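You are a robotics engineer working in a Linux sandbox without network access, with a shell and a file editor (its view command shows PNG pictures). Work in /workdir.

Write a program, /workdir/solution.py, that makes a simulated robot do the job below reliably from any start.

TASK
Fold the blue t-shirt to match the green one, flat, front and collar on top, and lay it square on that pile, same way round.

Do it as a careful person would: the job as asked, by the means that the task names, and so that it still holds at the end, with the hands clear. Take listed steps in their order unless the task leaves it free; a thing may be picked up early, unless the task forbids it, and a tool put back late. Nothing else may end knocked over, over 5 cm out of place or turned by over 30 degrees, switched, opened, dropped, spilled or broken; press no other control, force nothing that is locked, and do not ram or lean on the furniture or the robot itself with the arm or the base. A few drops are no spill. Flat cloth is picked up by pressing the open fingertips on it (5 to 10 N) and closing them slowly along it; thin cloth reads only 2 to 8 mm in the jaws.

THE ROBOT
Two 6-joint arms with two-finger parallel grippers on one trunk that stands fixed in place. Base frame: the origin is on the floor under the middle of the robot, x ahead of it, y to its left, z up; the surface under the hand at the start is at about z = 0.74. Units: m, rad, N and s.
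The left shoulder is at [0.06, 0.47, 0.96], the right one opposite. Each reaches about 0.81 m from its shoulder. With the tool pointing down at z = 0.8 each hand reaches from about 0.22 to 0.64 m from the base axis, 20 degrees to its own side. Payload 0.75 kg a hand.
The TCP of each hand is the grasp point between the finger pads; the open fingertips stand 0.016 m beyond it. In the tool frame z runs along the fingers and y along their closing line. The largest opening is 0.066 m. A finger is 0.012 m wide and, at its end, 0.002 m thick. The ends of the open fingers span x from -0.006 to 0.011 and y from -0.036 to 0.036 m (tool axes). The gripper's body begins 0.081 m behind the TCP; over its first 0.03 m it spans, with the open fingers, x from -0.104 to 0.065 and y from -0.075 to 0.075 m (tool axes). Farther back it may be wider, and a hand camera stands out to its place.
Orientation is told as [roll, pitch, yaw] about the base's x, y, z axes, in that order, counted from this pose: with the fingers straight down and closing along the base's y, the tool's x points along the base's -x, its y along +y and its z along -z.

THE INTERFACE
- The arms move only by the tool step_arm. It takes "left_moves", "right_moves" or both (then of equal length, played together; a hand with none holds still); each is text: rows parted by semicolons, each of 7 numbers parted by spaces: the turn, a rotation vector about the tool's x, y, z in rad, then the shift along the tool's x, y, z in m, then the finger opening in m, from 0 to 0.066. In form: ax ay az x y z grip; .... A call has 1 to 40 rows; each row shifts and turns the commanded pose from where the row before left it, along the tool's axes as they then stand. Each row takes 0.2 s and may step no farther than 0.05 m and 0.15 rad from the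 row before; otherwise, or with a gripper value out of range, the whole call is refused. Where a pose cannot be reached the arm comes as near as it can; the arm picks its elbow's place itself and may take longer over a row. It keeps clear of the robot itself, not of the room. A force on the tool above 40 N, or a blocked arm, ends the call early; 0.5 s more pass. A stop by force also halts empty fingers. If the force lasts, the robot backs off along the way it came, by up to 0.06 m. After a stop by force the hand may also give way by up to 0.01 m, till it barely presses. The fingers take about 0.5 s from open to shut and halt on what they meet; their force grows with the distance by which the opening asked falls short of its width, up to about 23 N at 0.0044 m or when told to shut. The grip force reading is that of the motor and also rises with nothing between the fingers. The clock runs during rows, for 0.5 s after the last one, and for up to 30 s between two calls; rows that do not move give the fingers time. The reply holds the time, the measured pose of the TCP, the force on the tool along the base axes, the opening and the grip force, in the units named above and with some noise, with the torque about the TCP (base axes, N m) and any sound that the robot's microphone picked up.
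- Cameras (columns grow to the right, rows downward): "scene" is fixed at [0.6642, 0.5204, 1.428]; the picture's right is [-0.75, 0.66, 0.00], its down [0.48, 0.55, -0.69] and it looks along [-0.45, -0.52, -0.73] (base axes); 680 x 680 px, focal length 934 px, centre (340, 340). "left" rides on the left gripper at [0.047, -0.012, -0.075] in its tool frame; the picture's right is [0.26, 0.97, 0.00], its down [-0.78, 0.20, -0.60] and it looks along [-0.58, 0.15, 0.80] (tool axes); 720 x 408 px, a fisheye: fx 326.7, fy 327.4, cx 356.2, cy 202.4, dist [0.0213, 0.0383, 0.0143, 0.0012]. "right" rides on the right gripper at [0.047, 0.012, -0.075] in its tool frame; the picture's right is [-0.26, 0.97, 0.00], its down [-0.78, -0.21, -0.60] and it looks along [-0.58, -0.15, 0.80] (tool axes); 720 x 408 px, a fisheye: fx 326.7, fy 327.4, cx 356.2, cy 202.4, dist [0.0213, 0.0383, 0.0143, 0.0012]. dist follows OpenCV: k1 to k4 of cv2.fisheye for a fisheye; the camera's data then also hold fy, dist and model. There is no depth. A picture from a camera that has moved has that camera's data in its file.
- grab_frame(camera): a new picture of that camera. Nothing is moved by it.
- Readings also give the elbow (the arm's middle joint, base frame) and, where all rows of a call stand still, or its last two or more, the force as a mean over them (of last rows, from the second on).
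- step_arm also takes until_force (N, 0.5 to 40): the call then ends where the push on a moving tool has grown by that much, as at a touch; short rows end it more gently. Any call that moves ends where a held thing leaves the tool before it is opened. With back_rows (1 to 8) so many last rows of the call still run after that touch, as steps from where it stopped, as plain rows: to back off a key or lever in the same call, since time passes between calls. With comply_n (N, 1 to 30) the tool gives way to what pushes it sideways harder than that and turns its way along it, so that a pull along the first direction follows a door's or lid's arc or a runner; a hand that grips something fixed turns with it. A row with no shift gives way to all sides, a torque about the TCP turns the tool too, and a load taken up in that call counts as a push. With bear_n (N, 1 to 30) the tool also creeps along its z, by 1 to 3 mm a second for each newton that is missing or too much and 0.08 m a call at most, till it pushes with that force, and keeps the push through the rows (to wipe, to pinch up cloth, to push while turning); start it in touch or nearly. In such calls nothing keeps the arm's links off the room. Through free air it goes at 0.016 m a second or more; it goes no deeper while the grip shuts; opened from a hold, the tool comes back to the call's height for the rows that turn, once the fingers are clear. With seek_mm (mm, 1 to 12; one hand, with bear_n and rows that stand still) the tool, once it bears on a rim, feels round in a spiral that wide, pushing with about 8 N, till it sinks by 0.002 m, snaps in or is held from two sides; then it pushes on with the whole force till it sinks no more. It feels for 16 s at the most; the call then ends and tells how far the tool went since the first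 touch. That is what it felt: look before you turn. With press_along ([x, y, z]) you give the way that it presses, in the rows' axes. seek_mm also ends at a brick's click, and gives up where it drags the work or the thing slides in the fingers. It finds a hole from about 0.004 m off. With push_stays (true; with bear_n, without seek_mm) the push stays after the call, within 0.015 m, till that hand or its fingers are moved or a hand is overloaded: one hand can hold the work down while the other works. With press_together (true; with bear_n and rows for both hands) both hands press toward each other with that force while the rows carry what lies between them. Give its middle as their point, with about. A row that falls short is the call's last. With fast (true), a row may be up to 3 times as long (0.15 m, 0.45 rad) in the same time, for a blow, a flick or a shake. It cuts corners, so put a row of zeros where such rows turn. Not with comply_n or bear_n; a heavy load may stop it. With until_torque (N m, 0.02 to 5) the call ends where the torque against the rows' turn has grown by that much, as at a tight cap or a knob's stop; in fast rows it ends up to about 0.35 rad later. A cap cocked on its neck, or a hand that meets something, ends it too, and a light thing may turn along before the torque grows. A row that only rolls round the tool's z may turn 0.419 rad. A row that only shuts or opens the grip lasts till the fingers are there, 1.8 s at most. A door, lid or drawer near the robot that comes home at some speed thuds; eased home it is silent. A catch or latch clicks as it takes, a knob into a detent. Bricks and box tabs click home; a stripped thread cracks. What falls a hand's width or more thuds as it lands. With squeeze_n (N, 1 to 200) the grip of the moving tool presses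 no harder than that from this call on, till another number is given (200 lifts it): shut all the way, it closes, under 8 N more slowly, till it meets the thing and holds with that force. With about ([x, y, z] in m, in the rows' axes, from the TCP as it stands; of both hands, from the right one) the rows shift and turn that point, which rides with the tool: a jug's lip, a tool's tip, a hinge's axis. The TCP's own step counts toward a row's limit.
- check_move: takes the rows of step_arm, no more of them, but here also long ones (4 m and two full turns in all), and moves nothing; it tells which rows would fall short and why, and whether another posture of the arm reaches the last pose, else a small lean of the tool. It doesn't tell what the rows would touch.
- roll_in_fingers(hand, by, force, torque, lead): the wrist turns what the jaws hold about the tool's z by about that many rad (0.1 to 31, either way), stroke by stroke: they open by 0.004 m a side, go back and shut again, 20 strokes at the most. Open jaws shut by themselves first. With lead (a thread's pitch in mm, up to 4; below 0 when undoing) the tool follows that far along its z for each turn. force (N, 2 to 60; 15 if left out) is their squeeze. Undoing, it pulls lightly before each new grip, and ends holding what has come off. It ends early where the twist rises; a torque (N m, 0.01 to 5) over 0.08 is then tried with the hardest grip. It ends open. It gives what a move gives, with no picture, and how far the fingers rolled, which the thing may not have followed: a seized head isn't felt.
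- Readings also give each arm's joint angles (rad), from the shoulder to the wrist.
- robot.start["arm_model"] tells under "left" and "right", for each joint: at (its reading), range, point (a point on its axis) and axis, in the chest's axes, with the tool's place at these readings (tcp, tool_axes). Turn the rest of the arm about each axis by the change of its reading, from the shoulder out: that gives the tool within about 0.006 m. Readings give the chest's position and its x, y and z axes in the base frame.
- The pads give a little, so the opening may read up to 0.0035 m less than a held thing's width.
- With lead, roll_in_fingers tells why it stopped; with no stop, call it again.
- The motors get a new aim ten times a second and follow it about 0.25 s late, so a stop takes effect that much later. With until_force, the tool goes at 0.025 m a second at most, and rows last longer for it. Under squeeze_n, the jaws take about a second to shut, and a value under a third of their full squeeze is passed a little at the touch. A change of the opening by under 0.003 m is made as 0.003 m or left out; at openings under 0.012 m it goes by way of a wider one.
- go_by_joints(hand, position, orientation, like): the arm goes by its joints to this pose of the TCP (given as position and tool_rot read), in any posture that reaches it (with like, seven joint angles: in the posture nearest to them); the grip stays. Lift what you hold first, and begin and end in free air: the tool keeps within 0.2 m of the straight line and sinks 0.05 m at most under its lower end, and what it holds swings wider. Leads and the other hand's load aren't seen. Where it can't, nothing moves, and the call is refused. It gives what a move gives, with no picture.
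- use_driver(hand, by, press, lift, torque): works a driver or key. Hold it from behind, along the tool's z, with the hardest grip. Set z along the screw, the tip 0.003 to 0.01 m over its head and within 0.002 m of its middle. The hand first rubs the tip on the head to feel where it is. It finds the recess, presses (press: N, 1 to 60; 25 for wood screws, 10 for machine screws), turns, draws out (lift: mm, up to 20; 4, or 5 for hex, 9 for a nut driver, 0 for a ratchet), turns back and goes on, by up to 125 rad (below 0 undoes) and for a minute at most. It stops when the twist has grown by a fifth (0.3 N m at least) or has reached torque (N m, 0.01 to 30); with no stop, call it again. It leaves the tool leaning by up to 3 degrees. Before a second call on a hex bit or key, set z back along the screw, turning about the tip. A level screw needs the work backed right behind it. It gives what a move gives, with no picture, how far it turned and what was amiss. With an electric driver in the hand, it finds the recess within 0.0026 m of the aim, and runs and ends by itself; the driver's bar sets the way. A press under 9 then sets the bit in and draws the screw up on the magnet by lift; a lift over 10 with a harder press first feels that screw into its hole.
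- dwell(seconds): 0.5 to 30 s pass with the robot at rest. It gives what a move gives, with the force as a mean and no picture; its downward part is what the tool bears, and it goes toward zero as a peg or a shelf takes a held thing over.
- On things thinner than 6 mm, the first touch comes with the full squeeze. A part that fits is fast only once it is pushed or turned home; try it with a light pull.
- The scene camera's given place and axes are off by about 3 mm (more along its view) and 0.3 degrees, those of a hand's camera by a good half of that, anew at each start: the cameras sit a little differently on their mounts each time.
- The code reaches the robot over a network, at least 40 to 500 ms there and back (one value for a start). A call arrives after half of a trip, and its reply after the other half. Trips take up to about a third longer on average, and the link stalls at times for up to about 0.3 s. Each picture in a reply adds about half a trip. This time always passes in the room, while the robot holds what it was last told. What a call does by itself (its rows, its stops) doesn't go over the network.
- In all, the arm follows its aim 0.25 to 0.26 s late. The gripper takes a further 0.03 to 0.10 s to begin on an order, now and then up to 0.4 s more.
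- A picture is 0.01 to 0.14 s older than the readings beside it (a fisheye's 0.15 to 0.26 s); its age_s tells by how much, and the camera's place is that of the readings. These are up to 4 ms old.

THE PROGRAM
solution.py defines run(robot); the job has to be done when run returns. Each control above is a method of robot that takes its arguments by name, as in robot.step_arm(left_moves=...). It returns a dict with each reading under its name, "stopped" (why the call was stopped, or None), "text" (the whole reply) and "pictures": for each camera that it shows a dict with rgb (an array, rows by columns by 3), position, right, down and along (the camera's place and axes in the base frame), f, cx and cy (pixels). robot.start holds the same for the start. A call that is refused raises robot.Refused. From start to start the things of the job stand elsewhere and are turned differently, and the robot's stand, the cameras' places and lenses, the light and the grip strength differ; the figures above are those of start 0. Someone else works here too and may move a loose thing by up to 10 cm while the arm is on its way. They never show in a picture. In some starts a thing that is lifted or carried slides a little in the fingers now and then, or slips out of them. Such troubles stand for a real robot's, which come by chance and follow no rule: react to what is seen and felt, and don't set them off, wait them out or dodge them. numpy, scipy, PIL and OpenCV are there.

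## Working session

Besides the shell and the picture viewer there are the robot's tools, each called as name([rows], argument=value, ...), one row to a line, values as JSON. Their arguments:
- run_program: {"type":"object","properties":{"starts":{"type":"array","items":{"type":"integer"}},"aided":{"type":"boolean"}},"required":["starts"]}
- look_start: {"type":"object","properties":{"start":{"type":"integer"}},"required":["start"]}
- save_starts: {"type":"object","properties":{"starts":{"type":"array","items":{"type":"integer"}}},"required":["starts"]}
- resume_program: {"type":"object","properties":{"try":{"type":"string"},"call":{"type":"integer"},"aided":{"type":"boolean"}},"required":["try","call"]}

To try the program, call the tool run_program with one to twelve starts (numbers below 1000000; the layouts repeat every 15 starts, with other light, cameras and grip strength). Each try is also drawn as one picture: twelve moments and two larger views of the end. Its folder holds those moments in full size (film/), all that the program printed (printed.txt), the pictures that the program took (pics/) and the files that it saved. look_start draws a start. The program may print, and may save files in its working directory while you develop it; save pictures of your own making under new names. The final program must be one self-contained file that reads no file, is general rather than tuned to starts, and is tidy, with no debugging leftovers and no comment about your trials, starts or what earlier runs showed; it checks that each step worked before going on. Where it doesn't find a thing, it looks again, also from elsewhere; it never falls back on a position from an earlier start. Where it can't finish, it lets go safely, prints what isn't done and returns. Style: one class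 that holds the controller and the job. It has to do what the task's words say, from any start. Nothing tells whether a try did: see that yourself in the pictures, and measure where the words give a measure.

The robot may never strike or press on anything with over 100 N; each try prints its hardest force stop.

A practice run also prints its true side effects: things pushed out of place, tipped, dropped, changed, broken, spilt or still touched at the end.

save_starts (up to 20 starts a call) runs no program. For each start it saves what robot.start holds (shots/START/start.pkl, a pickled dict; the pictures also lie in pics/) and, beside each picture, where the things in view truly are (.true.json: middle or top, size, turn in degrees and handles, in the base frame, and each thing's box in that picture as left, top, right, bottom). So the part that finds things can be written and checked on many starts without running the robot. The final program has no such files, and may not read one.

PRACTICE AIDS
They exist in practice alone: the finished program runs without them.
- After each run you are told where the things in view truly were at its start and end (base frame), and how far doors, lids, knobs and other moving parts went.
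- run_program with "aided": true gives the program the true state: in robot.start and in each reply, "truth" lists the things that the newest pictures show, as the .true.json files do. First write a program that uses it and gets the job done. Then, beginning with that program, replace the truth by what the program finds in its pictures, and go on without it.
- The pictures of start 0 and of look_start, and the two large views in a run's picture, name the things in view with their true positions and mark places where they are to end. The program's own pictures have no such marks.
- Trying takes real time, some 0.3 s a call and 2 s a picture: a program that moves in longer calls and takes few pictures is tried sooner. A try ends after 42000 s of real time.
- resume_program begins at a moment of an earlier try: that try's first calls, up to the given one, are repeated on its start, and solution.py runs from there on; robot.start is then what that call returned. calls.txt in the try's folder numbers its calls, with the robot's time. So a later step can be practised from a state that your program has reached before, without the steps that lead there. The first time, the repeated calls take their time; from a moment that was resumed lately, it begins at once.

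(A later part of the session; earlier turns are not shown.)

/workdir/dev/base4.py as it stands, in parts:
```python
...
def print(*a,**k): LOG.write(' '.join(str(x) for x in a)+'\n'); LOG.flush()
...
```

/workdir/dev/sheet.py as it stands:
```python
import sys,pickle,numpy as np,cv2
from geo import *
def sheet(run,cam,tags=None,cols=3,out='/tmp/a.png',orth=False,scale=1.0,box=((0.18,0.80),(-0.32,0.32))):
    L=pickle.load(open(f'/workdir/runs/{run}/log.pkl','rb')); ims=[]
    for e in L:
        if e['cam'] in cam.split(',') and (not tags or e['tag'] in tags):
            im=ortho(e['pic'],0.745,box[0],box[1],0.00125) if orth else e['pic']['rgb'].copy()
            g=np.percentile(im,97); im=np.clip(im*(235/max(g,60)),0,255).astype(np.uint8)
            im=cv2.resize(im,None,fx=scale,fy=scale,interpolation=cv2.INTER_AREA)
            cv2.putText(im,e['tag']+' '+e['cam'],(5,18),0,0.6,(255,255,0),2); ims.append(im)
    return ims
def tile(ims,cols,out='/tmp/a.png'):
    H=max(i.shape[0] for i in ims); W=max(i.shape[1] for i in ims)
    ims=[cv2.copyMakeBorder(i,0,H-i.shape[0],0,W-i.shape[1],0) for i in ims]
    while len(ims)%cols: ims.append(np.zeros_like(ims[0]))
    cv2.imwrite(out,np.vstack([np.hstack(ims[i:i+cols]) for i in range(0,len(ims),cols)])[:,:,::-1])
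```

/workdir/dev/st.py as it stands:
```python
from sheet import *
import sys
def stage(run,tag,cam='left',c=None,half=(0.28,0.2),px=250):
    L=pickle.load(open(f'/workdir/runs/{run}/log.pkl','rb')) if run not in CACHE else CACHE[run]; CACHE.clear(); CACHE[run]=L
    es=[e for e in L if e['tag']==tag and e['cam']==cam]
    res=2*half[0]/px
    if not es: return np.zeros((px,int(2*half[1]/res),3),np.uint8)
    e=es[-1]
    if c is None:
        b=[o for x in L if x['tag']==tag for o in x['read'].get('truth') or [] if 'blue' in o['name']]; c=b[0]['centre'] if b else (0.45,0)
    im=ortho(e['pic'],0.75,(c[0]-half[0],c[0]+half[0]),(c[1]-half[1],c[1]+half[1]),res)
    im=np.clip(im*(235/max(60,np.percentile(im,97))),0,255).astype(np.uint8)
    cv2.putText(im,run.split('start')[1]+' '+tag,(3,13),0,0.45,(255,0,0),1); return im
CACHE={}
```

View /tmp/a.png

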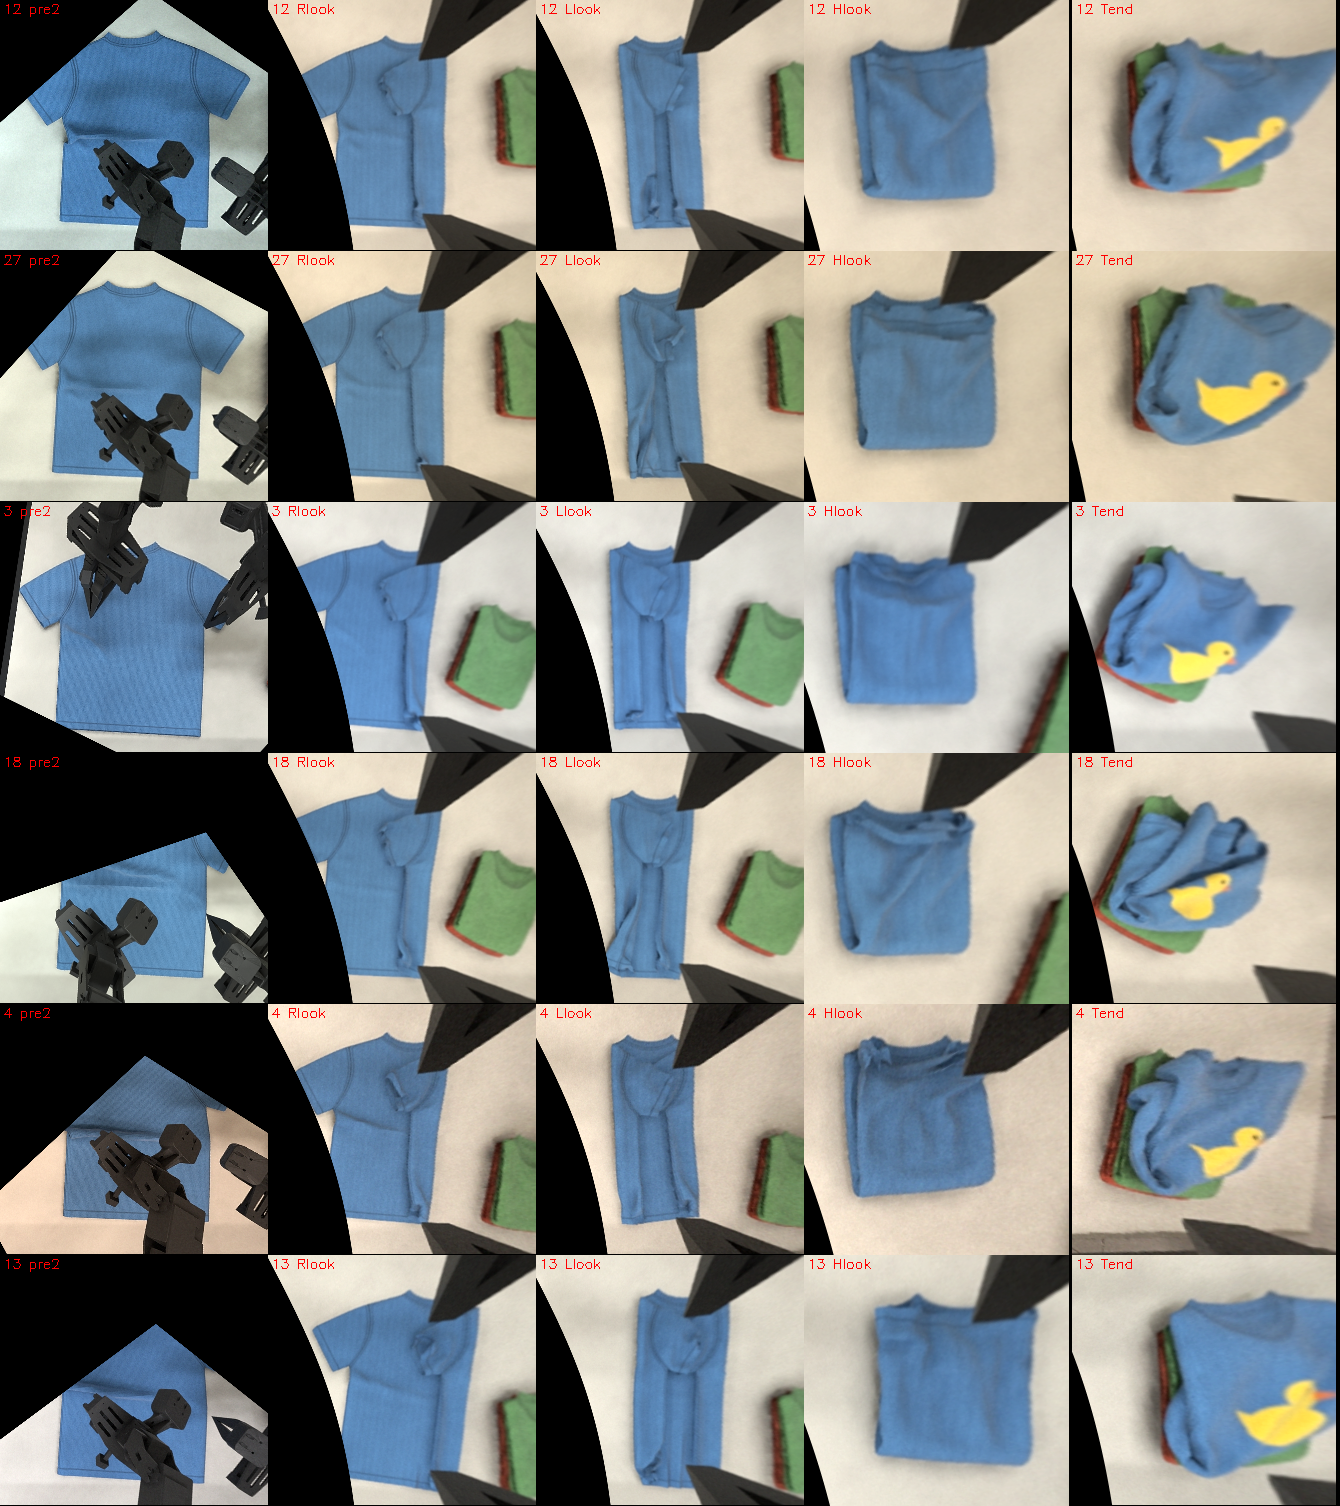

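View /tmp/b.png

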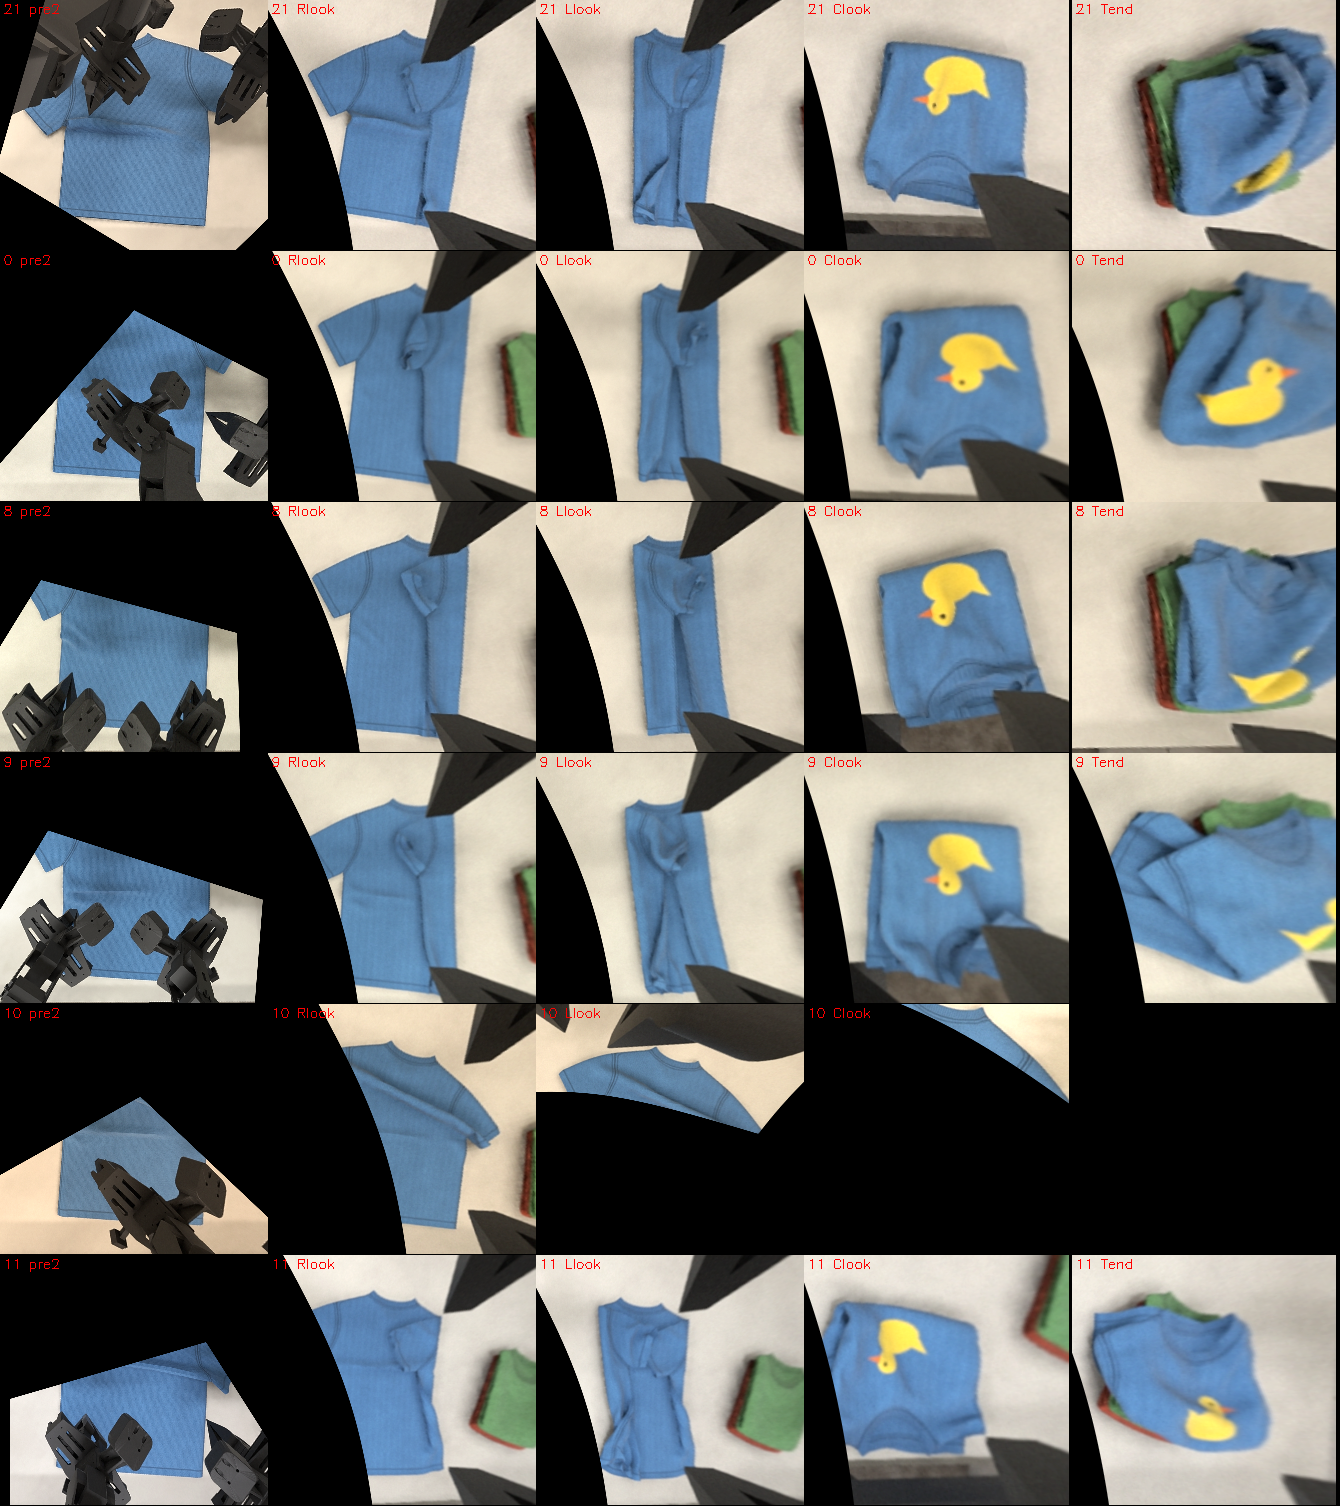

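```bash
cd /workdir/dev && rm -f /tmp/a.png /tmp/b.png && python3 - <<'E'
from st import *
ims=[]
for k in (9,11):
    r=f'007_start{k}'
    ims+=[stage(r,t,c,half=(0.17,0.17),px=260) for t,c in (('Clook','left'),('W02','scene'),('W12','scene'),('Wlook','left'),('Tshut','scene'))]
tile(ims,5,'/tmp/a.png')
ims=sheet('007_start27','left',['Tup','Tover','Tmid','Tdown'],scale=0.62)+sheet('007_start3','left',['Tup','Tover'],scale=0.62)+sheet('007_start11','left',['Tup','Tmid','Tdown'],scale=0.62)
tile(ims,3,'/tmp/b.png')
E
grep -v truth ../runs/007_start10/log.txt | cut -c1-200 | head -40; grep truth ../runs/007_start10/log.txt | cut -c1-200 | head -8
```

```text
start    t=0.0 w=0 l tip=[0.341, 0.384, 1.02] err=[0, 0, 0] rerr=[0.0, 0.0, 0.0] F=[-0.4, -0.4, 0.4] o=0.066 g=0.1 
start    t=0.0 w=0 r tip=[0.289, 0.016, 0.976] err=[0, 0, 0] rerr=[0.0, 0.0, 0.0] F=[1.0, 1.3, 0.5] o=0.066 g=0.1 
{'sp': 0.012, 'A': 0.094, 'du': 0.004, 'ln': 35, 'hD': 0.042, 'h': 0.12, 'u1': 0.018, 'cu': -0.008, 'uf': 0.2125, 'hy': 20, 'rot': 'two', 'pz': -0.002, 's': 0, 'D': 0.036, 'cl': 0, 'tl': 0, 'hh': 0.11
pre0     t=2.8 w=33 l tip=[0.444, 0.288, 0.742] err=[5, 0, 12] rerr=[-0.5, -0.7, 0.2] F=[-2.3, 1.5, 10.6] o=0.0 g=18.2 
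pre0     t=2.8 w=33 r tip=[0.375, 0.071, 0.746] err=[1, 3, 16] rerr=[0.8, -0.4, 0.0] F=[-4.6, -7.8, 9.3] o=0.0 g=18.0 
pre1     t=4.8 w=145 l tip=[0.48, 0.247, 0.742] err=[2, -1, 8] rerr=[-0.4, -0.5, -0.0] F=[-5.5, 2.1, 7.4] o=0.0 g=17.6 
pre1     t=4.8 w=145 r tip=[0.457, 0.002, 0.745] err=[-3, 7, 11] rerr=[1.4, -0.2, 0.4] F=[-5.8, -3.8, 5.1] o=0.0 g=18.3 
sleeve right [ 0.54446736 -0.1366302 ] [15.  1.]
R offset right [0. 0.]
R offset left [0. 0.]
SHORT    t=12.0 w=259 l tip=[0.231, -0.017, 0.788] err=[4, -3, 59] rerr=[0.2, -0.4, 0.0] F=[0.0, -1.1, 2.5] o=0.0576 g=0.0 
    ["left hand out of reach, approached as far as the arm can: row 1 (row 1: the arm would meet the robot's body; short by 0.004 m and 0.0 rad)"]
Rpress   t=12.0 w=259 r tip=[0.541, -0.137, 0.777] err=[0, 2, 48] rerr=[0.4, 0.6, 0.0] F=[5.5, 4.2, 0.9] o=0.053 g=0.1 
Rpress   t=12.0 w=259 l tip=[0.231, -0.017, 0.788] err=[0, 0, 0] rerr=[0.0, 0.0, 0.0] F=[0.0, -1.1, 2.5] o=0.0576 g=0.0 
    ["left hand out of reach, approached as far as the arm can: row 1 (row 1: the arm would meet the robot's body; short by 0.004 m and 0.0 rad)"]
Rshut    t=13.5 w=267 r tip=[0.541, -0.137, 0.777] err=[0, 2, 48] rerr=[0.4, 0.6, 0.0] F=[1.26, 0.96, -0.19] o=0.0 g=18.3 
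Rshut    t=13.5 w=267 l tip=[0.231, -0.016, 0.787] err=[0, 1, 0] rerr=[0.1, 0.0, 0.0] F=[0.54, -1.46, 1.4] o=0.0 g=17.4 
Rx offset right [0. 0.]
Rx offset left [0. 0.]
SHORT    t=17.9 w=286 l tip=[0.227, -0.014, 0.78] err=[-3, -4, 54] rerr=[0.2, 0.1, -0.1] F=[-1.0, 0.2, 1.7] o=0.0575 g=0.1 
    ["left hand out of reach, approached as far as the arm can: row 1 (row 1: the arm would meet the robot's body; short by 0.003 m and 0.0 rad)"]
Rxpress  t=17.9 w=286 r tip=[0.545, -0.132, 0.835] err=[4, 2, 109] rerr=[0.6, 0.4, 0.0] F=[4.4, 3.1, 1.3] o=0.0529 g=0.0 
Rxpress  t=17.9 w=286 l tip=[0.227, -0.014, 0.78] err=[0, 0, 0] rerr=[0.0, 0.0, 0.0] F=[-1.0, 0.2, 1.7] o=0.0575 g=0.1 
    ["left hand out of reach, approached as far as the arm can: row 1 (row 1: the arm would meet the robot's body; short by 0.003 m and 0.0 rad)"]
Rxshut   t=19.3 w=293 r tip=[0.544, -0.133, 0.831] err=[4, 1, 105] rerr=[0.5, 0.5, 0.1] F=[5.16, 3.64, 1.13] o=0.0 g=17.3 
Rxshut   t=19.3 w=293 l tip=[0.228, -0.015, 0.779] err=[1, -1, -1] rerr=[-0.2, -0.2, -0.1] F=[0.16, 0.48, 1.37] o=0.0 g=17.8 
Rxx offset right [0. 0.]
Rxx offset left [0. 0.]
SHORT    t=23.6 w=313 l tip=[0.234, -0.01, 0.775] err=[0, -3, 52] rerr=[0.2, -0.2, 0.1] F=[-0.1, -1.2, 2.0] o=0.0486 g=0.0 
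    ["left hand out of reach, approached as far as the arm can: row 3 (row 3: the arm would meet the robot's body; short by 0.011 m and 0.0 rad)"]
Rxxpress t=23.6 w=313 r tip=[0.541, -0.129, 0.85] err=[2, 0, 127] rerr=[-0.6, 2.0, 0.2] F=[9.2, 6.3, -0.5] o=0.0399 g=0.0 
Rxxpress t=23.6 w=313 l tip=[0.234, -0.01, 0.775] err=[0, 0, 0] rerr=[0.0, 0.0, 0.0] F=[-0.1, -1.2, 2.0] o=0.0486 g=0.0 
    ["left hand out of reach, approached as far as the arm can: row 3 (row 3: the arm would meet the robot's body; short by 0.011 m and 0.0 rad)"]
Rxxshut  t=24.9 w=320 r tip=[0.54, -0.13, 0.848] err=[1, -1, 125] rerr=[-0.6, 1.7, 0.2] F=[9.88, 7.1, -0.34] o=0.0 g=18.4 
Rxxshut  t=24.9 w=320 l tip=[0.234, -0.009, 0.772] err=[0, 1, -2] rerr=[-0.2, 0.2, -0.1] F=[0.08, -0.97, 1.13] o=0.0 g=17.8 
SHORT    t=26.3 w=329 r tip=[0.542, -0.129, 0.898] err=[3, 0, 108] rerr=[0.7, 0.1, 0.3] F=[-2.9, -2.7, -0.1] o=0.0 g=17.9 
    ['right hand out of reach, approached as far as the arm can: row 2 (row 2: the arm is stretched; short by 0.018 m and 0.0 rad)']
Rdrag    t=28.7 w=336 l tip=[0.288, -0.135, 0.772] err=[0, 4, -10] rerr=[0.5, 0.4, -0.1] F=[-4.5, 8.7, 0.8] o=0.0 g=18.3 
Rdrag    t=28.7 w=336 r tip=[0.574, -0.248, 0.805] err=[-6, -2, -22] rerr=[-0.4, 1.6, -0.3] F=[10.8, 3.5, -1.3] o=0.0 g=17.7 
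Rdown    t=32.0 w=347 l tip=[0.291, -0.055, 0.741] err=[-5, 6, -27] rerr=[1.6, 1.0, -0.5] F=[3.7, -5.8, -3.0] o=0.0 g=18.3 
  truth pre0 [[0.185, 0.075, 0.742], [0.279, 0.394, 0.742], [0.635, 0.379, 0.743], [0.491, -0.105, 0.743]] neck [0.647, 0.112, 0.742] top 0.748 c [[0.635, 0.379, 0.743], [0.279, 0.394, 0.742], [0.185,
  truth pre2 [[0.27, -0.031, 0.742], [0.292, 0.298, 0.742], [0.626, 0.363, 0.742], [0.514, -0.115, 0.742]] neck [0.666, 0.103, 0.742] top 0.784 c [[0.626, 0.363, 0.742], [0.292, 0.298, 0.742], [0.27, 
  truth Rhover [[0.27, -0.031, 0.742], [0.292, 0.298, 0.742], [0.626, 0.363, 0.742], [0.514, -0.115, 0.742]] neck [0.666, 0.103, 0.742] top 0.784 c [[0.626, 0.363, 0.742], [0.292, 0.298, 0.742], [0.27
  truth Rpress [[0.27, -0.031, 0.742], [0.292, 0.298, 0.742], [0.626, 0.363, 0.742], [0.514, -0.115, 0.742]] neck [0.666, 0.103, 0.742] top 0.784 c [[0.626, 0.363, 0.742], [0.292, 0.298, 0.742], [0.27
  truth Rshut [[0.27, -0.031, 0.742], [0.292, 0.298, 0.742], [0.626, 0.363, 0.742], [0.514, -0.115, 0.742]] neck [0.666, 0.103, 0.742] top 0.784 c [[0.626, 0.363, 0.742], [0.292, 0.298, 0.742], [0.27,
  truth Rxhover [[0.27, -0.031, 0.742], [0.292, 0.298, 0.742], [0.626, 0.363, 0.742], [0.514, -0.115, 0.742]] neck [0.666, 0.103, 0.742] top 0.784 c [[0.626, 0.363, 0.742], [0.292, 0.298, 0.742], [0.2
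  truth Rxpress [[0.27, -0.031, 0.742], [0.292, 0.298, 0.742], [0.626, 0.363, 0.742], [0.514, -0.115, 0.742]] neck [0.666, 0.103, 0.742] top 0.784 c [[0.626, 0.363, 0.742], [0.292, 0.298, 0.742], [0.2
  truth Rxshut [[0.27, -0.031, 0.742], [0.292, 0.298, 0.742], [0.626, 0.363, 0.742], [0.514, -0.115, 0.742]] neck [0.666, 0.103, 0.742] top 0.784 c [[0.626, 0.363, 0.742], [0.292, 0.298, 0.742], [0.27
```

View /tmp/a.png

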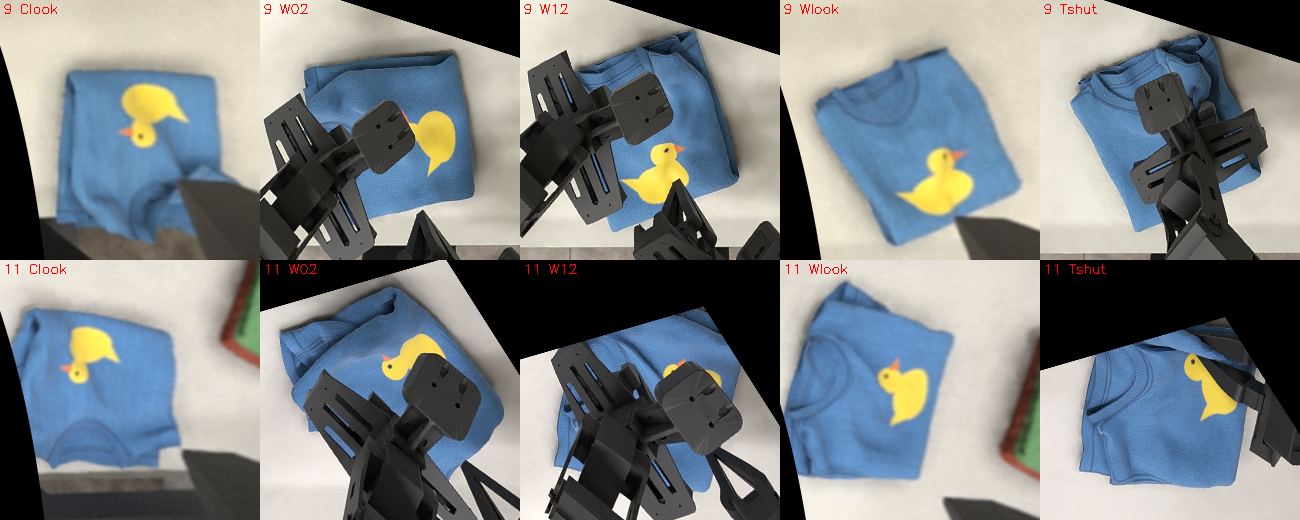

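View /tmp/b.png

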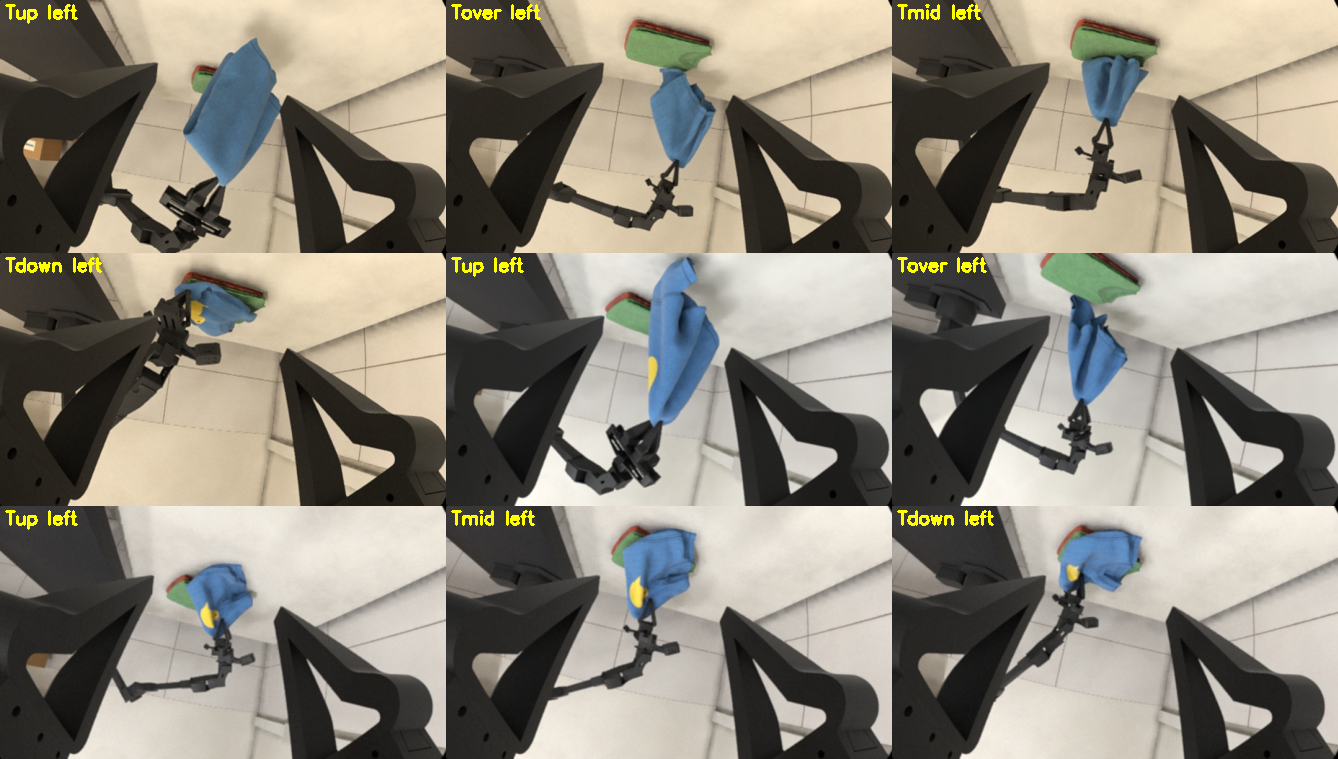

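```bash
cd /workdir/dev && python3 - <<'E'
import pickle,glob,numpy as np
for r in sorted(glob.glob('../runs/00[2-6]_*/log.pkl')):
    L=pickle.load(open(r,'rb')); seq={'green':[],'red':[]}
    for e in L:
        for o in e['read'].get('truth') or []:
            for k in seq:
                if k in o['name']: seq[k].append(o)
    if seq['green'] and seq['red']:
        d={k:(np.round(np.array(v[-1]['centre'])-v[0]['centre'],3).tolist(),v[-1]['yaw']-v[0]['yaw']) for k,v in seq.items()}
        if np.abs(d['green'][0]).max()>0.002: print(r.split('/')[2],d)
print(seq['green'][0],seq['red'][0])
E
ls ../runs ../runs/007_start12; head -30 ../runs/007_start12/calls.txt | cut -c1-150
```

```text
003_start0 {'green': ([-0.013, -0.034, 0.0], -10.0), 'red': ([-0.012, -0.031, 0.0], -8.0)}
006_start11 {'green': ([-0.017, -0.034, 0.0], -7.0), 'red': ([-0.009, -0.015, 0.0], -3.0)}
006_start12 {'green': ([-0.001, -0.011, 0.0], -2.0), 'red': ([-0.002, -0.011, 0.0], -1.0)}
006_start18 {'green': ([-0.017, -0.024, 0.0], -10.0), 'red': ([-0.011, -0.014, 0.0], -5.0)}
006_start27 {'green': ([-0.04, -0.034, 0.0], -24.0), 'red': ([-0.027, -0.016, 0.0], -11.0)}
006_start3 {'green': ([-0.017, -0.035, 0.0], -5.0), 'red': ([-0.008, -0.016, 0.0], -2.0)}
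006_start4 {'green': ([-0.01, -0.016, 0.0], 1.0), 'red': ([-0.001, -0.001, 0.0], -1.0)}
006_start8 {'green': ([-0.02, -0.037, 0.0], -34.0), 'red': ([-0.019, -0.022, 0.0], -14.0)}
006_start9 {'green': ([-0.001, -0.048, 0.0], 9.0), 'red': ([0.0, 0.0, 0.0], 1.0)}
{'name': 'folded green t-shirt', 'centre': [0.441, -0.314, 0.771], 'size': [0.189, 0.229, 0.021], 'yaw': -87.0, 'tilt': 0, 'foot_top_z': [0.761, 0.782]} {'name': 'folded red t-shirt', 'centre': [0.442, -0.321, 0.75], 'size': [0.189, 0.229, 0.021], 'yaw': -90.0, 'tilt': 0, 'foot_top_z': [0.738, 0.762]}
../runs:
002_start12
003_start0
003_start12
003_start6
004_start0
004_start1
004_start12
004_start13
004_start2
004_start3
004_start4
004_start8
006_start0
006_start10
006_start11
006_start12
006_start13
006_start18
006_start21
006_start27
006_start3
006_start4
006_start8
006_start9
007_start0
007_start10
007_start11
007_start12
007_start13
007_start18
007_start21
007_start27
007_start3
007_start4
007_start8
007_start9

../runs/007_start12:
calls.txt
film
film.png
log.pkl
log.txt
pics
printed.txt
solution.py
1 2.9 s step_arm
2 3.1 s grab_frame
3 4.3 s step_arm
4 5.6 s step_arm
5 5.8 s grab_frame
6 6.1 s grab_frame
7 6.4 s grab_frame
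8 7.7 s step_arm
9 9.8 s step_arm
10 10.9 s step_arm
11 11.1 s grab_frame
12 11.5 s grab_frame
13 13.5 s step_arm
14 13.7 s grab_frame
15 14.1 s grab_frame
16 15.5 s step_arm
17 15.8 s grab_frame
18 16.1 s grab_frame
19 16.4 s grab_frame
20 18.8 s step_arm
21 18.9 s grab_frame
22 22.4 s step_arm
23 22.6 s grab_frame
24 22.9 s grab_frame
25 23.2 s grab_frame
26 25.9 s step_arm
27 29.4 s step_arm
28 29.6 s grab_frame
29 29.9 s grab_frame
30 30.2 s grab_frame
```

```bash
cd /workdir/dev && for k in 12 27 3 18 4 13 21 0 8 9 11; do echo "== $k"; grep -E "offset|ends|SHORT|Rshut .* tip|Lshut .* tip|force" ../runs/007_start$k/log.txt | sed -E 's/rerr=.*F=/F=/; s/ w=[0-9]+//' | cut -c1-130 | tr '\n' '|' | sed -E 's/ +/ /g; s/tip=\[[^]]*\] //g'; echo; grep -E "truth (Rlook|Llook|Clook|Hlook|Wlook)" ../runs/007_start$k/log.txt | sed -E 's/.*truth (\w+).*top ([0-9.]+).*/\1 \2/' | tr '\n' ' '; echo; done
```

```text
== 12
R offset right [ 7. -8.]|R offset left [21. 13.]|Rshut t=15.5 r err=[2, 7, 12] F=[-1.44, 0.14, 7.76] o=0.0027 g=29.9 |Rshut t=15.5 l err=[7, -2, 13] F=[-0.32, 3.03, 10.53] o=0.0029 g=29.9 |L offset left [-1. 2.]|L offset right [ 15. -24.]|Lshut t=39.2 l err=[4, -6, 14] F=[-3.57, 0.83, 8.94] o=0.0021 g=30.2 |Lshut t=39.2 r err=[4, 3, 10] F=[-0.19, -0.57, 3.76] o=0.0027 g=30.3 | ends [0.268 0.0255] -1.4 W 0.161 0.174 L 0.427|H offset left [-2. -0.]|H offset right [-1. 2.]| ends [0.283 0.0285] -2.7 W 0.151 0.174 L 0.396| ends [0.477 0.0175] -1.5 W 0.165 0.18 L 0.208|T offset right [ 3. -11.]|
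Rlook 0.762 Llook 0.771 Hlook 0.787 
== 27
R offset right [-3. -3.]|R offset left [16. 9.]|Rshut t=16.4 r err=[2, 8, 12] F=[0.53, 1.06, 8.76] o=0.0027 g=31.6 |Rshut t=16.4 l err=[6, -3, 13] F=[-1.26, 3.17, 10.21] o=0.003 g=31.9 |L offset left [-2. 2.]|L offset right [ 11. -25.]|Lshut t=38.6 l err=[4, -5, 14] F=[-7.4, 2.9, 7.2] o=0.0018 g=32.3 |Lshut t=38.6 r err=[5, 1, 10] F=[-2.1, -5.39, 4.8] o=0.002 g=31.8 | ends [0.2715 0.0255] -1.8 W 0.163 0.172 L 0.427|H offset left [-4. 2.]|H offset right [-1. 2.]|SHORT t=59.1 l err=[4, 0, 16] F=[-1.0, 2.5, 6.8] o=0.0465 g=1.2 stopped in row 6 (left hand): the for| ['stops so far: 1, the hardest at 48 N', 'stopped in row 6 (left hand): the force on the tool passed its limit at 48 N (the re|SHORT t=59.1 r err=[4, 5, 16] F=[0.9, 1.0, 2.6] o=0.046 g=0.4 stopped in row 6 (left hand): the force| ['stops so far: 1, the hardest at 48 N', 'stopped in row 6 (left hand): the force on the tool passed its limit at 48 N (the re|Hpress t=59.1 l err=[0, 0, 0] F=[-1.0, 2.5, 6.8] o=0.0465 g=1.2 stopped in row 6 (left hand): the forc|Hpress t=59.1 r err=[0, 0, 0] F=[0.9, 1.0, 2.6] o=0.046 g=0.4 stopped in row 6 (left hand): the force | ['stops so far: 1, the hardest at 48 N', 'stopped in row 6 (left hand): the force on the tool passed its limit at 48 N (the re| ends [0.2835 0.0285] -3.4 W 0.169 0.171 L 0.395| ends [0.4775 0.015 ] -1.9 W 0.176 0.171 L 0.208|T offset right [ 3. -9.]|
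Rlook 0.763 Llook 0.773 Hlook 0.782 
== 3
R offset right [ 5. -3.]|R offset left [18. 11.]|Rshut t=14.8 r err=[1, 10, 14] F=[-1.96, -0.3, 10.22] o=0.0026 g=33.1 |Rshut t=14.8 l err=[7, -2, 11] F=[-1.28, 3.5, 10.73] o=0.0019 g=32.8 |L offset left [4. 5.]|L offset right [ 7. -10.]|Lshut t=36.2 l err=[5, -2, 12] F=[-4.47, 1.93, 10.47] o=0.0022 g=32.7 |Lshut t=36.2 r err=[4, 4, 14] F=[-2.06, -6.75, 6.23] o=0.0026 g=33.0 | ends [0.271 0.016] 0.1 W 0.172 0.199 L 0.428|H offset left [-8. -3.]|H offset right [-1. 3.]| ends [0.284 0.014] 0.6 W 0.168 0.199 L 0.396| ends [0.484 0.0165] 0.7 W 0.179 0.185 L 0.2|T offset right [ 0. -2.]|
Rlook 0.772 Llook 0.77 Hlook 0.776 
== 18
R offset right [ 1. -3.]|R offset left [25. 12.]|Rshut t=15.2 r err=[2, 8, 14] F=[-3.47, -1.61, 8.54] o=0.0027 g=30.3 |Rshut t=15.2 l err=[4, -4, 11] F=[-0.19, 0.84, 9.87] o=0.0023 g=31.4 |L offset left [3. 6.]|L offset right [ 8. -11.]|Lshut t=35.7 l err=[4, -3, 12] F=[-6.24, 2.32, 9.82] o=0.0023 g=31.3 |Lshut t=35.7 r err=[3, 3, 14] F=[-0.8, -3.42, 5.06] o=0.002 g=31.2 | ends [0.286 0.04 ] -3.7 W 0.193 0.202 L 0.413|H offset left [20. 3.]|H offset right [ 0. -3.]|SHORT t=53.4 l err=[-1, 1, 12] F=[-4.4, 6.4, 10.8] o=0.0468 g=2.8 stopped in row 6 (left hand): the fo| ['stops so far: 1, the hardest at 46 N', 'stopped in row 6 (left hand): the force on the tool passed its limit at 46 N (the re|SHORT t=53.4 r err=[2, 6, 14] F=[-0.5, 0.6, 5.3] o=0.046 g=0.1 stopped in row 6 (left hand): the for| ['stops so far: 1, the hardest at 46 N', 'stopped in row 6 (left hand): the force on the tool passed its limit at 46 N (the re|Hpress t=53.4 l err=[0, 0, 0] F=[-4.4, 6.4, 10.8] o=0.0468 g=2.8 stopped in row 6 (left hand): the forc|Hpress t=53.4 r err=[0, 0, 0] F=[-0.5, 0.6, 5.3] o=0.046 g=0.1 stopped in row 6 (left hand):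 the forc| ['stops so far: 1, the hardest at 46 N', 'stopped in row 6 (left hand): the force on the tool passed its limit at 46 N (the re| ends [0.2925 0.0375] -4.8 W 0.192 0.205 L 0.392| ends [0.4855 0.0095] -0.1 W 0.173 0.206 L 0.205|T offset right [-0. -6.]|
Rlook 0.768 Llook 0.77 Hlook 0.788 
== 4
R offset right [22. 2.]|R offset left [22. 5.]|Rshut t=20.8 r err=[5, 11, 18] F=[0.4, 1.46, 11.37] o=0.0019 g=33.3 |Rshut t=20.8 l err=[6, -1, 9] F=[-2.82, 7.57, 9.78] o=0.0019 g=32.9 |L offset left [-1. -3.]|L offset right [12. 1.]|Lshut t=49.9 l err=[7, -1, 13] F=[-1.21, 1.04, 12.69] o=0.0024 g=33.5 |Lshut t=49.9 r err=[2, 7, 21] F=[-3.63, -9.82, 10.19] o=0.003 g=33.1 | ends [ 0.282 -0.0025] 3.6 W 0.186 0.192 L 0.422|H offset left [-6. 0.]|H offset right [1. 3.]| ends [ 0.295 -0.0025] 2.7 W 0.175 0.196 L 0.395| ends [0.4955 0.0065] 3.3 W 0.186 0.198 L 0.202|T offset right [-1. 4.]|
Rlook 0.775 Llook 0.774 Hlook 0.784 
== 13
R offset right [ 8. -5.]|R offset left [12. -0.]|Rshut t=18.4 r err=[2, 7, 15] F=[-4.68, -2.39, 7.93] o=0.0018 g=32.9 |Rshut t=18.4 l err=[11, 0, 12] F=[2.59, -2.27, 16.11] o=0.003 g=32.6 |L offset left [ 0. -4.]|L offset right [ 16. -15.]|Lshut t=44.3 l err=[5, -4, 14] F=[-1.23, -0.04, 9.19] o=0.002 g=33.6 |Lshut t=44.3 r err=[4, 5, 17] F=[-1.59, -6.87, 8.18] o=0.0022 g=33.1 | ends [0.2715 0.0165] 0.6 W 0.159 0.189 L 0.425|H offset left [ 3. -2.]|H offset right [4. 1.]| ends [0.2805 0.022 ] 0.1 W 0.161 0.19 L 0.405| ends [0.4825 0.0295] -2.3 W 0.189 0.217 L 0.209|T offset right [-1. -3.]|
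Rlook 0.769 Llook 0.773 Hlook 0.779 
== 21
R offset right [16. -8.]|R offset left [18. -2.]|Rshut t=14.0 r err=[1, 11, 13] F=[4.09, 3.48, 11.53] o=0.0023 g=24.1 |Rshut t=14.0 l err=[7, -5, 14] F=[-2.52, 7.21, 10.41] o=0.003 g=24.5 |L offset left [-10. -8.]|L offset right [0. 0.]|Lshut t=32.8 l err=[4, -7, 14] F=[1.06, -1.57, 11.08] o=0.0027 g=24.2 |Lshut t=32.8 r err=[-3, 6, 13] F=[-1.1, 1.26, 5.14] o=0.0 g=18.8 |Lx offset right [ 22. -17.]| ends [0.2585 0.028 ] -1.8 W 0.148 0.197 L 0.425| ends [0.254 0.0025] 1.8 W 0.153 0.198 L 0.426|C offset left [1. 8.]|C offset right [ -6. -13.]| ends [ 0.273 -0.005] 3.6 W 0.152 0.16 L 0.416| ends [ 0.419 -0.028] 172.2 W 0.177 0.176 L 0.193|T offset right [-3. -3.]|
Rlook 0.769 Llook 0.77 Clook 0.782 
== 0
R offset right [-18. 22.]|R offset left [ 6. 10.]|Rshut t=18.2 r err=[2, 6, 14] F=[-4.76, -2.89, 7.44] o=0.0037 g=8.2 |Rshut t=18.2 l err=[9, -2, 12] F=[-1.35, 4.36, 13.54] o=0.0032 g=6.7 |L offset left [-3. -3.]|L offset right [0. 0.]|Lshut t=37.8 l err=[5, -3, 15] F=[-6.18, 2.5, 8.85] o=0.002 g=22.7 |Lshut t=37.8 r err=[7, 3, 14] F=[-2.19, -10.29, 7.34] o=0.0018 g=22.7 | ends [0.273 0.026] -1.5 W 0.17 0.148 L 0.425| ends [0.2615 0.0085] -0.6 W 0.187 0.148 L 0.423|C offset left [-10. 12.]|C offset right [0. 0.]| ends [0.2745 0.004 ] 1.4 W 0.184 0.111 L 0.418| ends [0.438 0.008] -178.9 W 0.175 0.18 L 0.208|T offset right [-10. 24.]|
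Rlook 0.768 Llook 0.771 Clook 0.789 
== 8
R offset right [4. 1.]|R offset left [6. 7.]|Rshut t=15.9 r err=[2, 9, 15] F=[-8.15, -3.13, 8.6] o=0.0031 g=33.2 |Rshut t=15.9 l err=[9, -2, 14] F=[-1.02, 5.72, 12.38] o=0.0024 g=33.4 |L offset left [-2. -1.]|L offset right [ 6. -5.]|Lshut t=36.2 l err=[3, -4, 15] F=[-3.42, 1.51, 8.59] o=0.0022 g=32.9 |Lshut t=36.2 r err=[5, 6, 18] F=[-2.71, -8.11, 8.84] o=0.0024 g=33.2 | ends [0.274 0.013] 1.1 W 0.172 0.163 L 0.426| ends [0.2575 0.002 ] 0.9 W 0.176 0.162 L 0.425|C offset left [2. 6.]|C offset right [12. 15.]|SHORT t=66.5 r err=[-1, 2, 32] F=[0.9, -0.1, 0.8] o=0.0444 g=0.1 | ends [0.259 0.001] 1.1 W 0.174 0.136 L 0.423| ends [0.43 0.0265] -169.3 W 0.165 0.178 L 0.18|T offset right [-1. 7.]|
Rlook 0.777 Llook 0.768 Clook 0.781 
== 9
R offset right [6. 3.]|R offset left [15. 12.]|Rshut t=13.6 r err=[3, 8, 15] F=[-9.95, -4.94, 8.81] o=0.0028 g=32.9 |Rshut t=13.6 l err=[7, -6, 18] F=[-0.65, 2.1, 17.22] o=0.0025 g=33.0 |L offset left [-13. 0.]|L offset right [ 18. -10.]|Lshut t=32.8 l err=[6, -5, 14] F=[-3.53, 0.73, 9.52] o=0.0017 g=33.0 |Lshut t=32.8 r err=[5, 5, 18] F=[-2.59, -8.71, 9.2] o=0.0022 g=33.1 | ends [0.279 0.022] 1.1 W 0.17 0.168 L 0.424| ends [0.264 0.011] -0.1 W 0.186 0.169 L 0.421|C offset left [-8. 12.]|C offset right [18. 8.]|SHORT t=56.2 r err=[-3, 4, 39] F=[-0.9, 0.3, 2.1] o=0.044 g=0.1 |Cx offset right [32. 18.]|SHORT t=60.7 r err=[-2, -11, 53] F=[3.4, 1.7, 1.7] o=0.044 g=0.0 |SHORT t=64.0 r err=[-8, 3, 1] F=[4.4, 2.8, 1.3] o=0.0661 g=0.1 |Cxx offset right [19. 10.]|SHORT t=65.8 r err=[1, -4, 30] F=[-2.3, -1.7, 3.2] o=0.0442 g=0.0 | ends [0.265 0.01 ] 0.8 W 0.184 0.138 L 0.419| ends [0.406 0.0005] -177.9 W 0.174 0.185 L 0.148| ends [ 0.401 -0.0815] 105.1 W 0.174 0.189 L 0.192| ends [ 0.3005 -0.005 ] 26.5 W 0.173 0.189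 L 0.193|T offset right [0. 0.]|
Rlook 0.777 Llook 0.796 Clook 0.793 Wlook 0.78 
== 11
R offset right [-14. 8.]|R offset left [0. 0.]|Rshut t=17.1 r err=[2, 5, 13] F=[-5.05, -3.18, 7.34] o=0.0027 g=33.6 |Rshut t=17.1 l err=[10, 0, 10] F=[1.26, 2.33, 12.33] o=0.0 g=22.8 |Rx offset left [0. 0.]|Rxx offset left [18. -8.]|SHORT t=41.0 l err=[-7, 64, -5] F=[1.1, -3.0, 0.7] o=0.0 g=0.0 stopped in row 5 (left hand): the hel|SHORT t=41.0 r err=[-18, 53, -21] F=[-2.6, -0.8, -0.5] o=0.0027 g=33.1 stopped in row 5 (left hand):|L offset left [13. 3.]|L offset right [17. -6.]|SHORT t=60.2 r err=[5, 1, 18] F=[-2.5, -9.9, 5.4] o=0.049 g=0.0 |Lshut t=63.0 l err=[1, -2, 11] F=[-7.52, 3.93, 10.13] o=0.0023 g=33.1 |Lshut t=63.0 r err=[2, 1, 0] F=[-0.82, -3.28, 3.94] o=0.0027 g=32.7 | ends [0.2865 0.023 ] 3.2 W 0.267 0.232 L 0.394| ends [0.288 0.0165] 4.3 W 0.282 0.232 L 0.393|C offset left [ 4. 17.]|C offset right [-13. -26.]| ends [0.2965 0.0225] 2.0 W 0.275 0.197 L 0.388| ends [0.404 0.0085] 179.6 W 0.208 0.277 L 0.192| ends [ 0.4725 -0.0435] 137.6 W 0.209 0.276 L 0.19| ends [ 0.4565 -0.068 ] 79.9 W 0.21 0.283 L 0.192|T offset right [0. 0.]|
Rlook 0.766 Llook 0.772 Clook 0.788 Wlook 0.787 
```

```bash
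cd /workdir/dev && rm -f /tmp/a.png && python3 - <<'E'
from st import *
ims=[]
for k in (12,27,18,21,9,13):
    r=f'007_start{k}'
    ims+=[stage(r,t,c,c=(0.34,0.06),half=(0.12,0.15),px=215) for t,c in (('Rlook','scene'),('Lshut','scene'),('Ldrag','scene'),('Ldown','scene'),('Llook','scene'))]
tile(ims,5,'/tmp/a.png')
E
```

```text
(no output)
```

View /tmp/a.png

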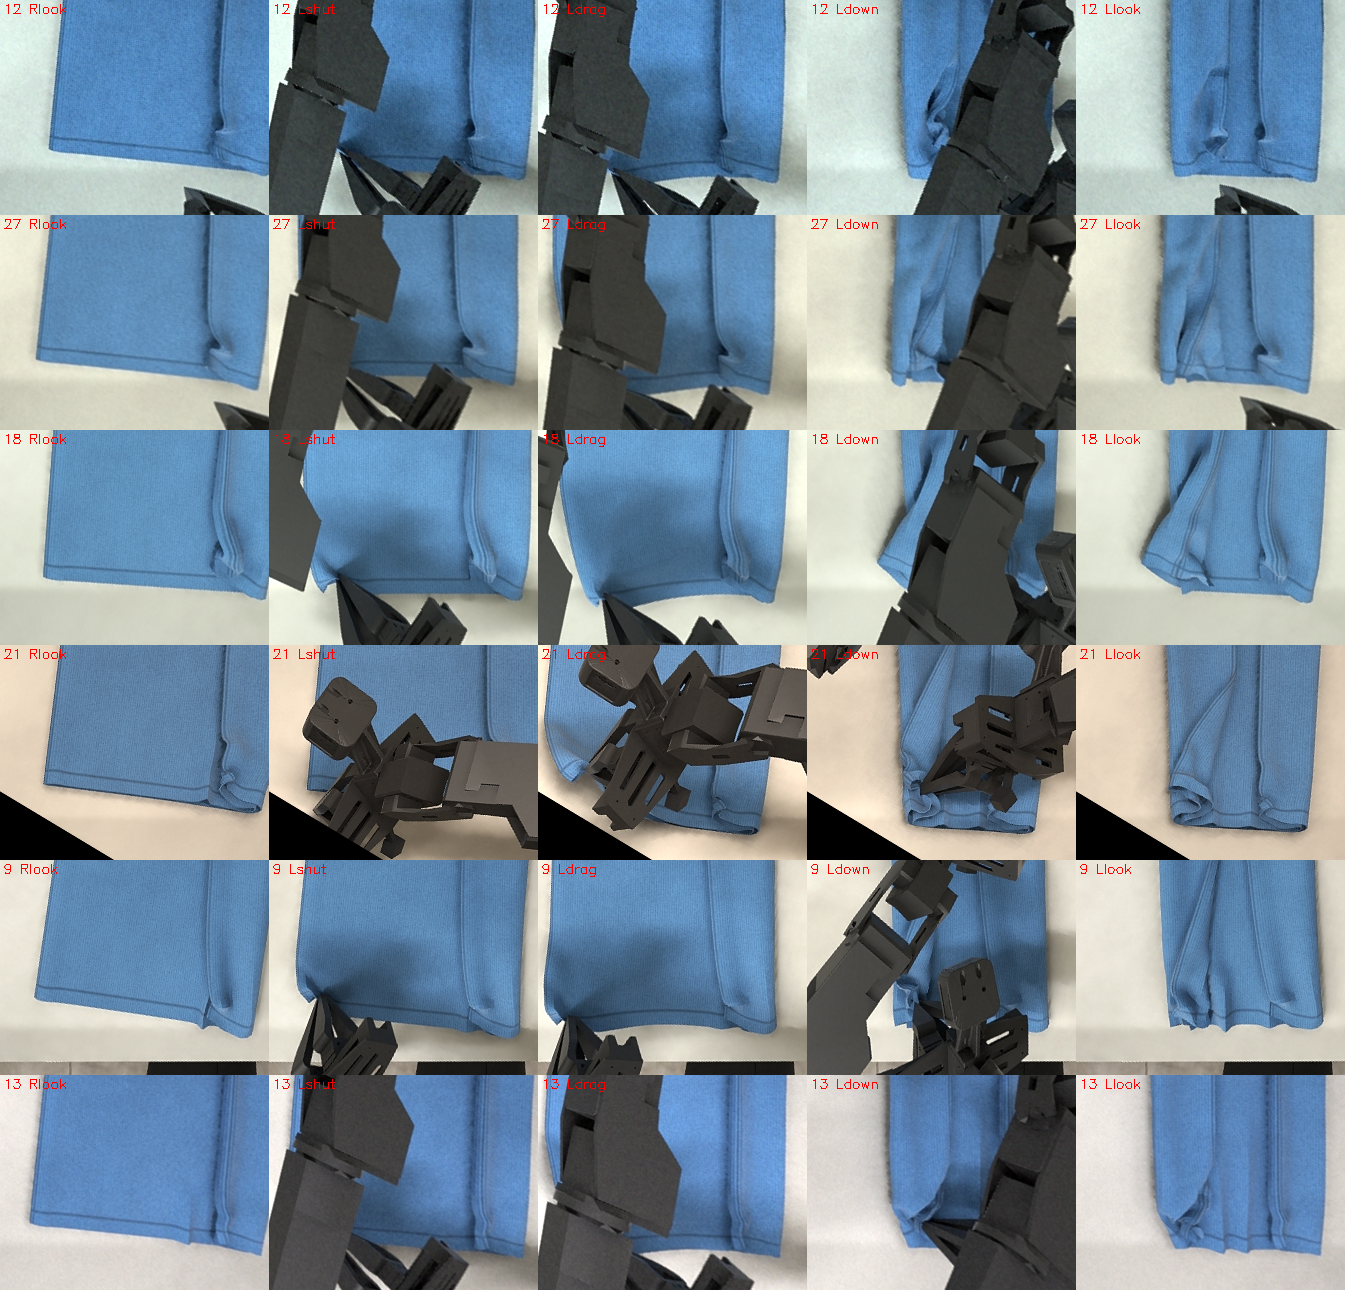

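```bash
cd /workdir/dev && rm -f /tmp/a.png && python3 - <<'E'
from st import *
ims=[]
for k in (12,27,18,9,3,8):
    r=f'007_start{k}'
    for cam,tags in (('left',['Rpress','Rshut','Rdown']),('right',['Lpress','Lshut','Ldown'])):
        ims+=[i[20:300,190:520] for i in sheet(r,cam,tags)]
ims=[cv2.resize(i,None,fx=0.72,fy=0.72,interpolation=cv2.INTER_AREA) for i in ims]
tile(ims,6,'/tmp/a.png')
E
```

```text
(no output)
```

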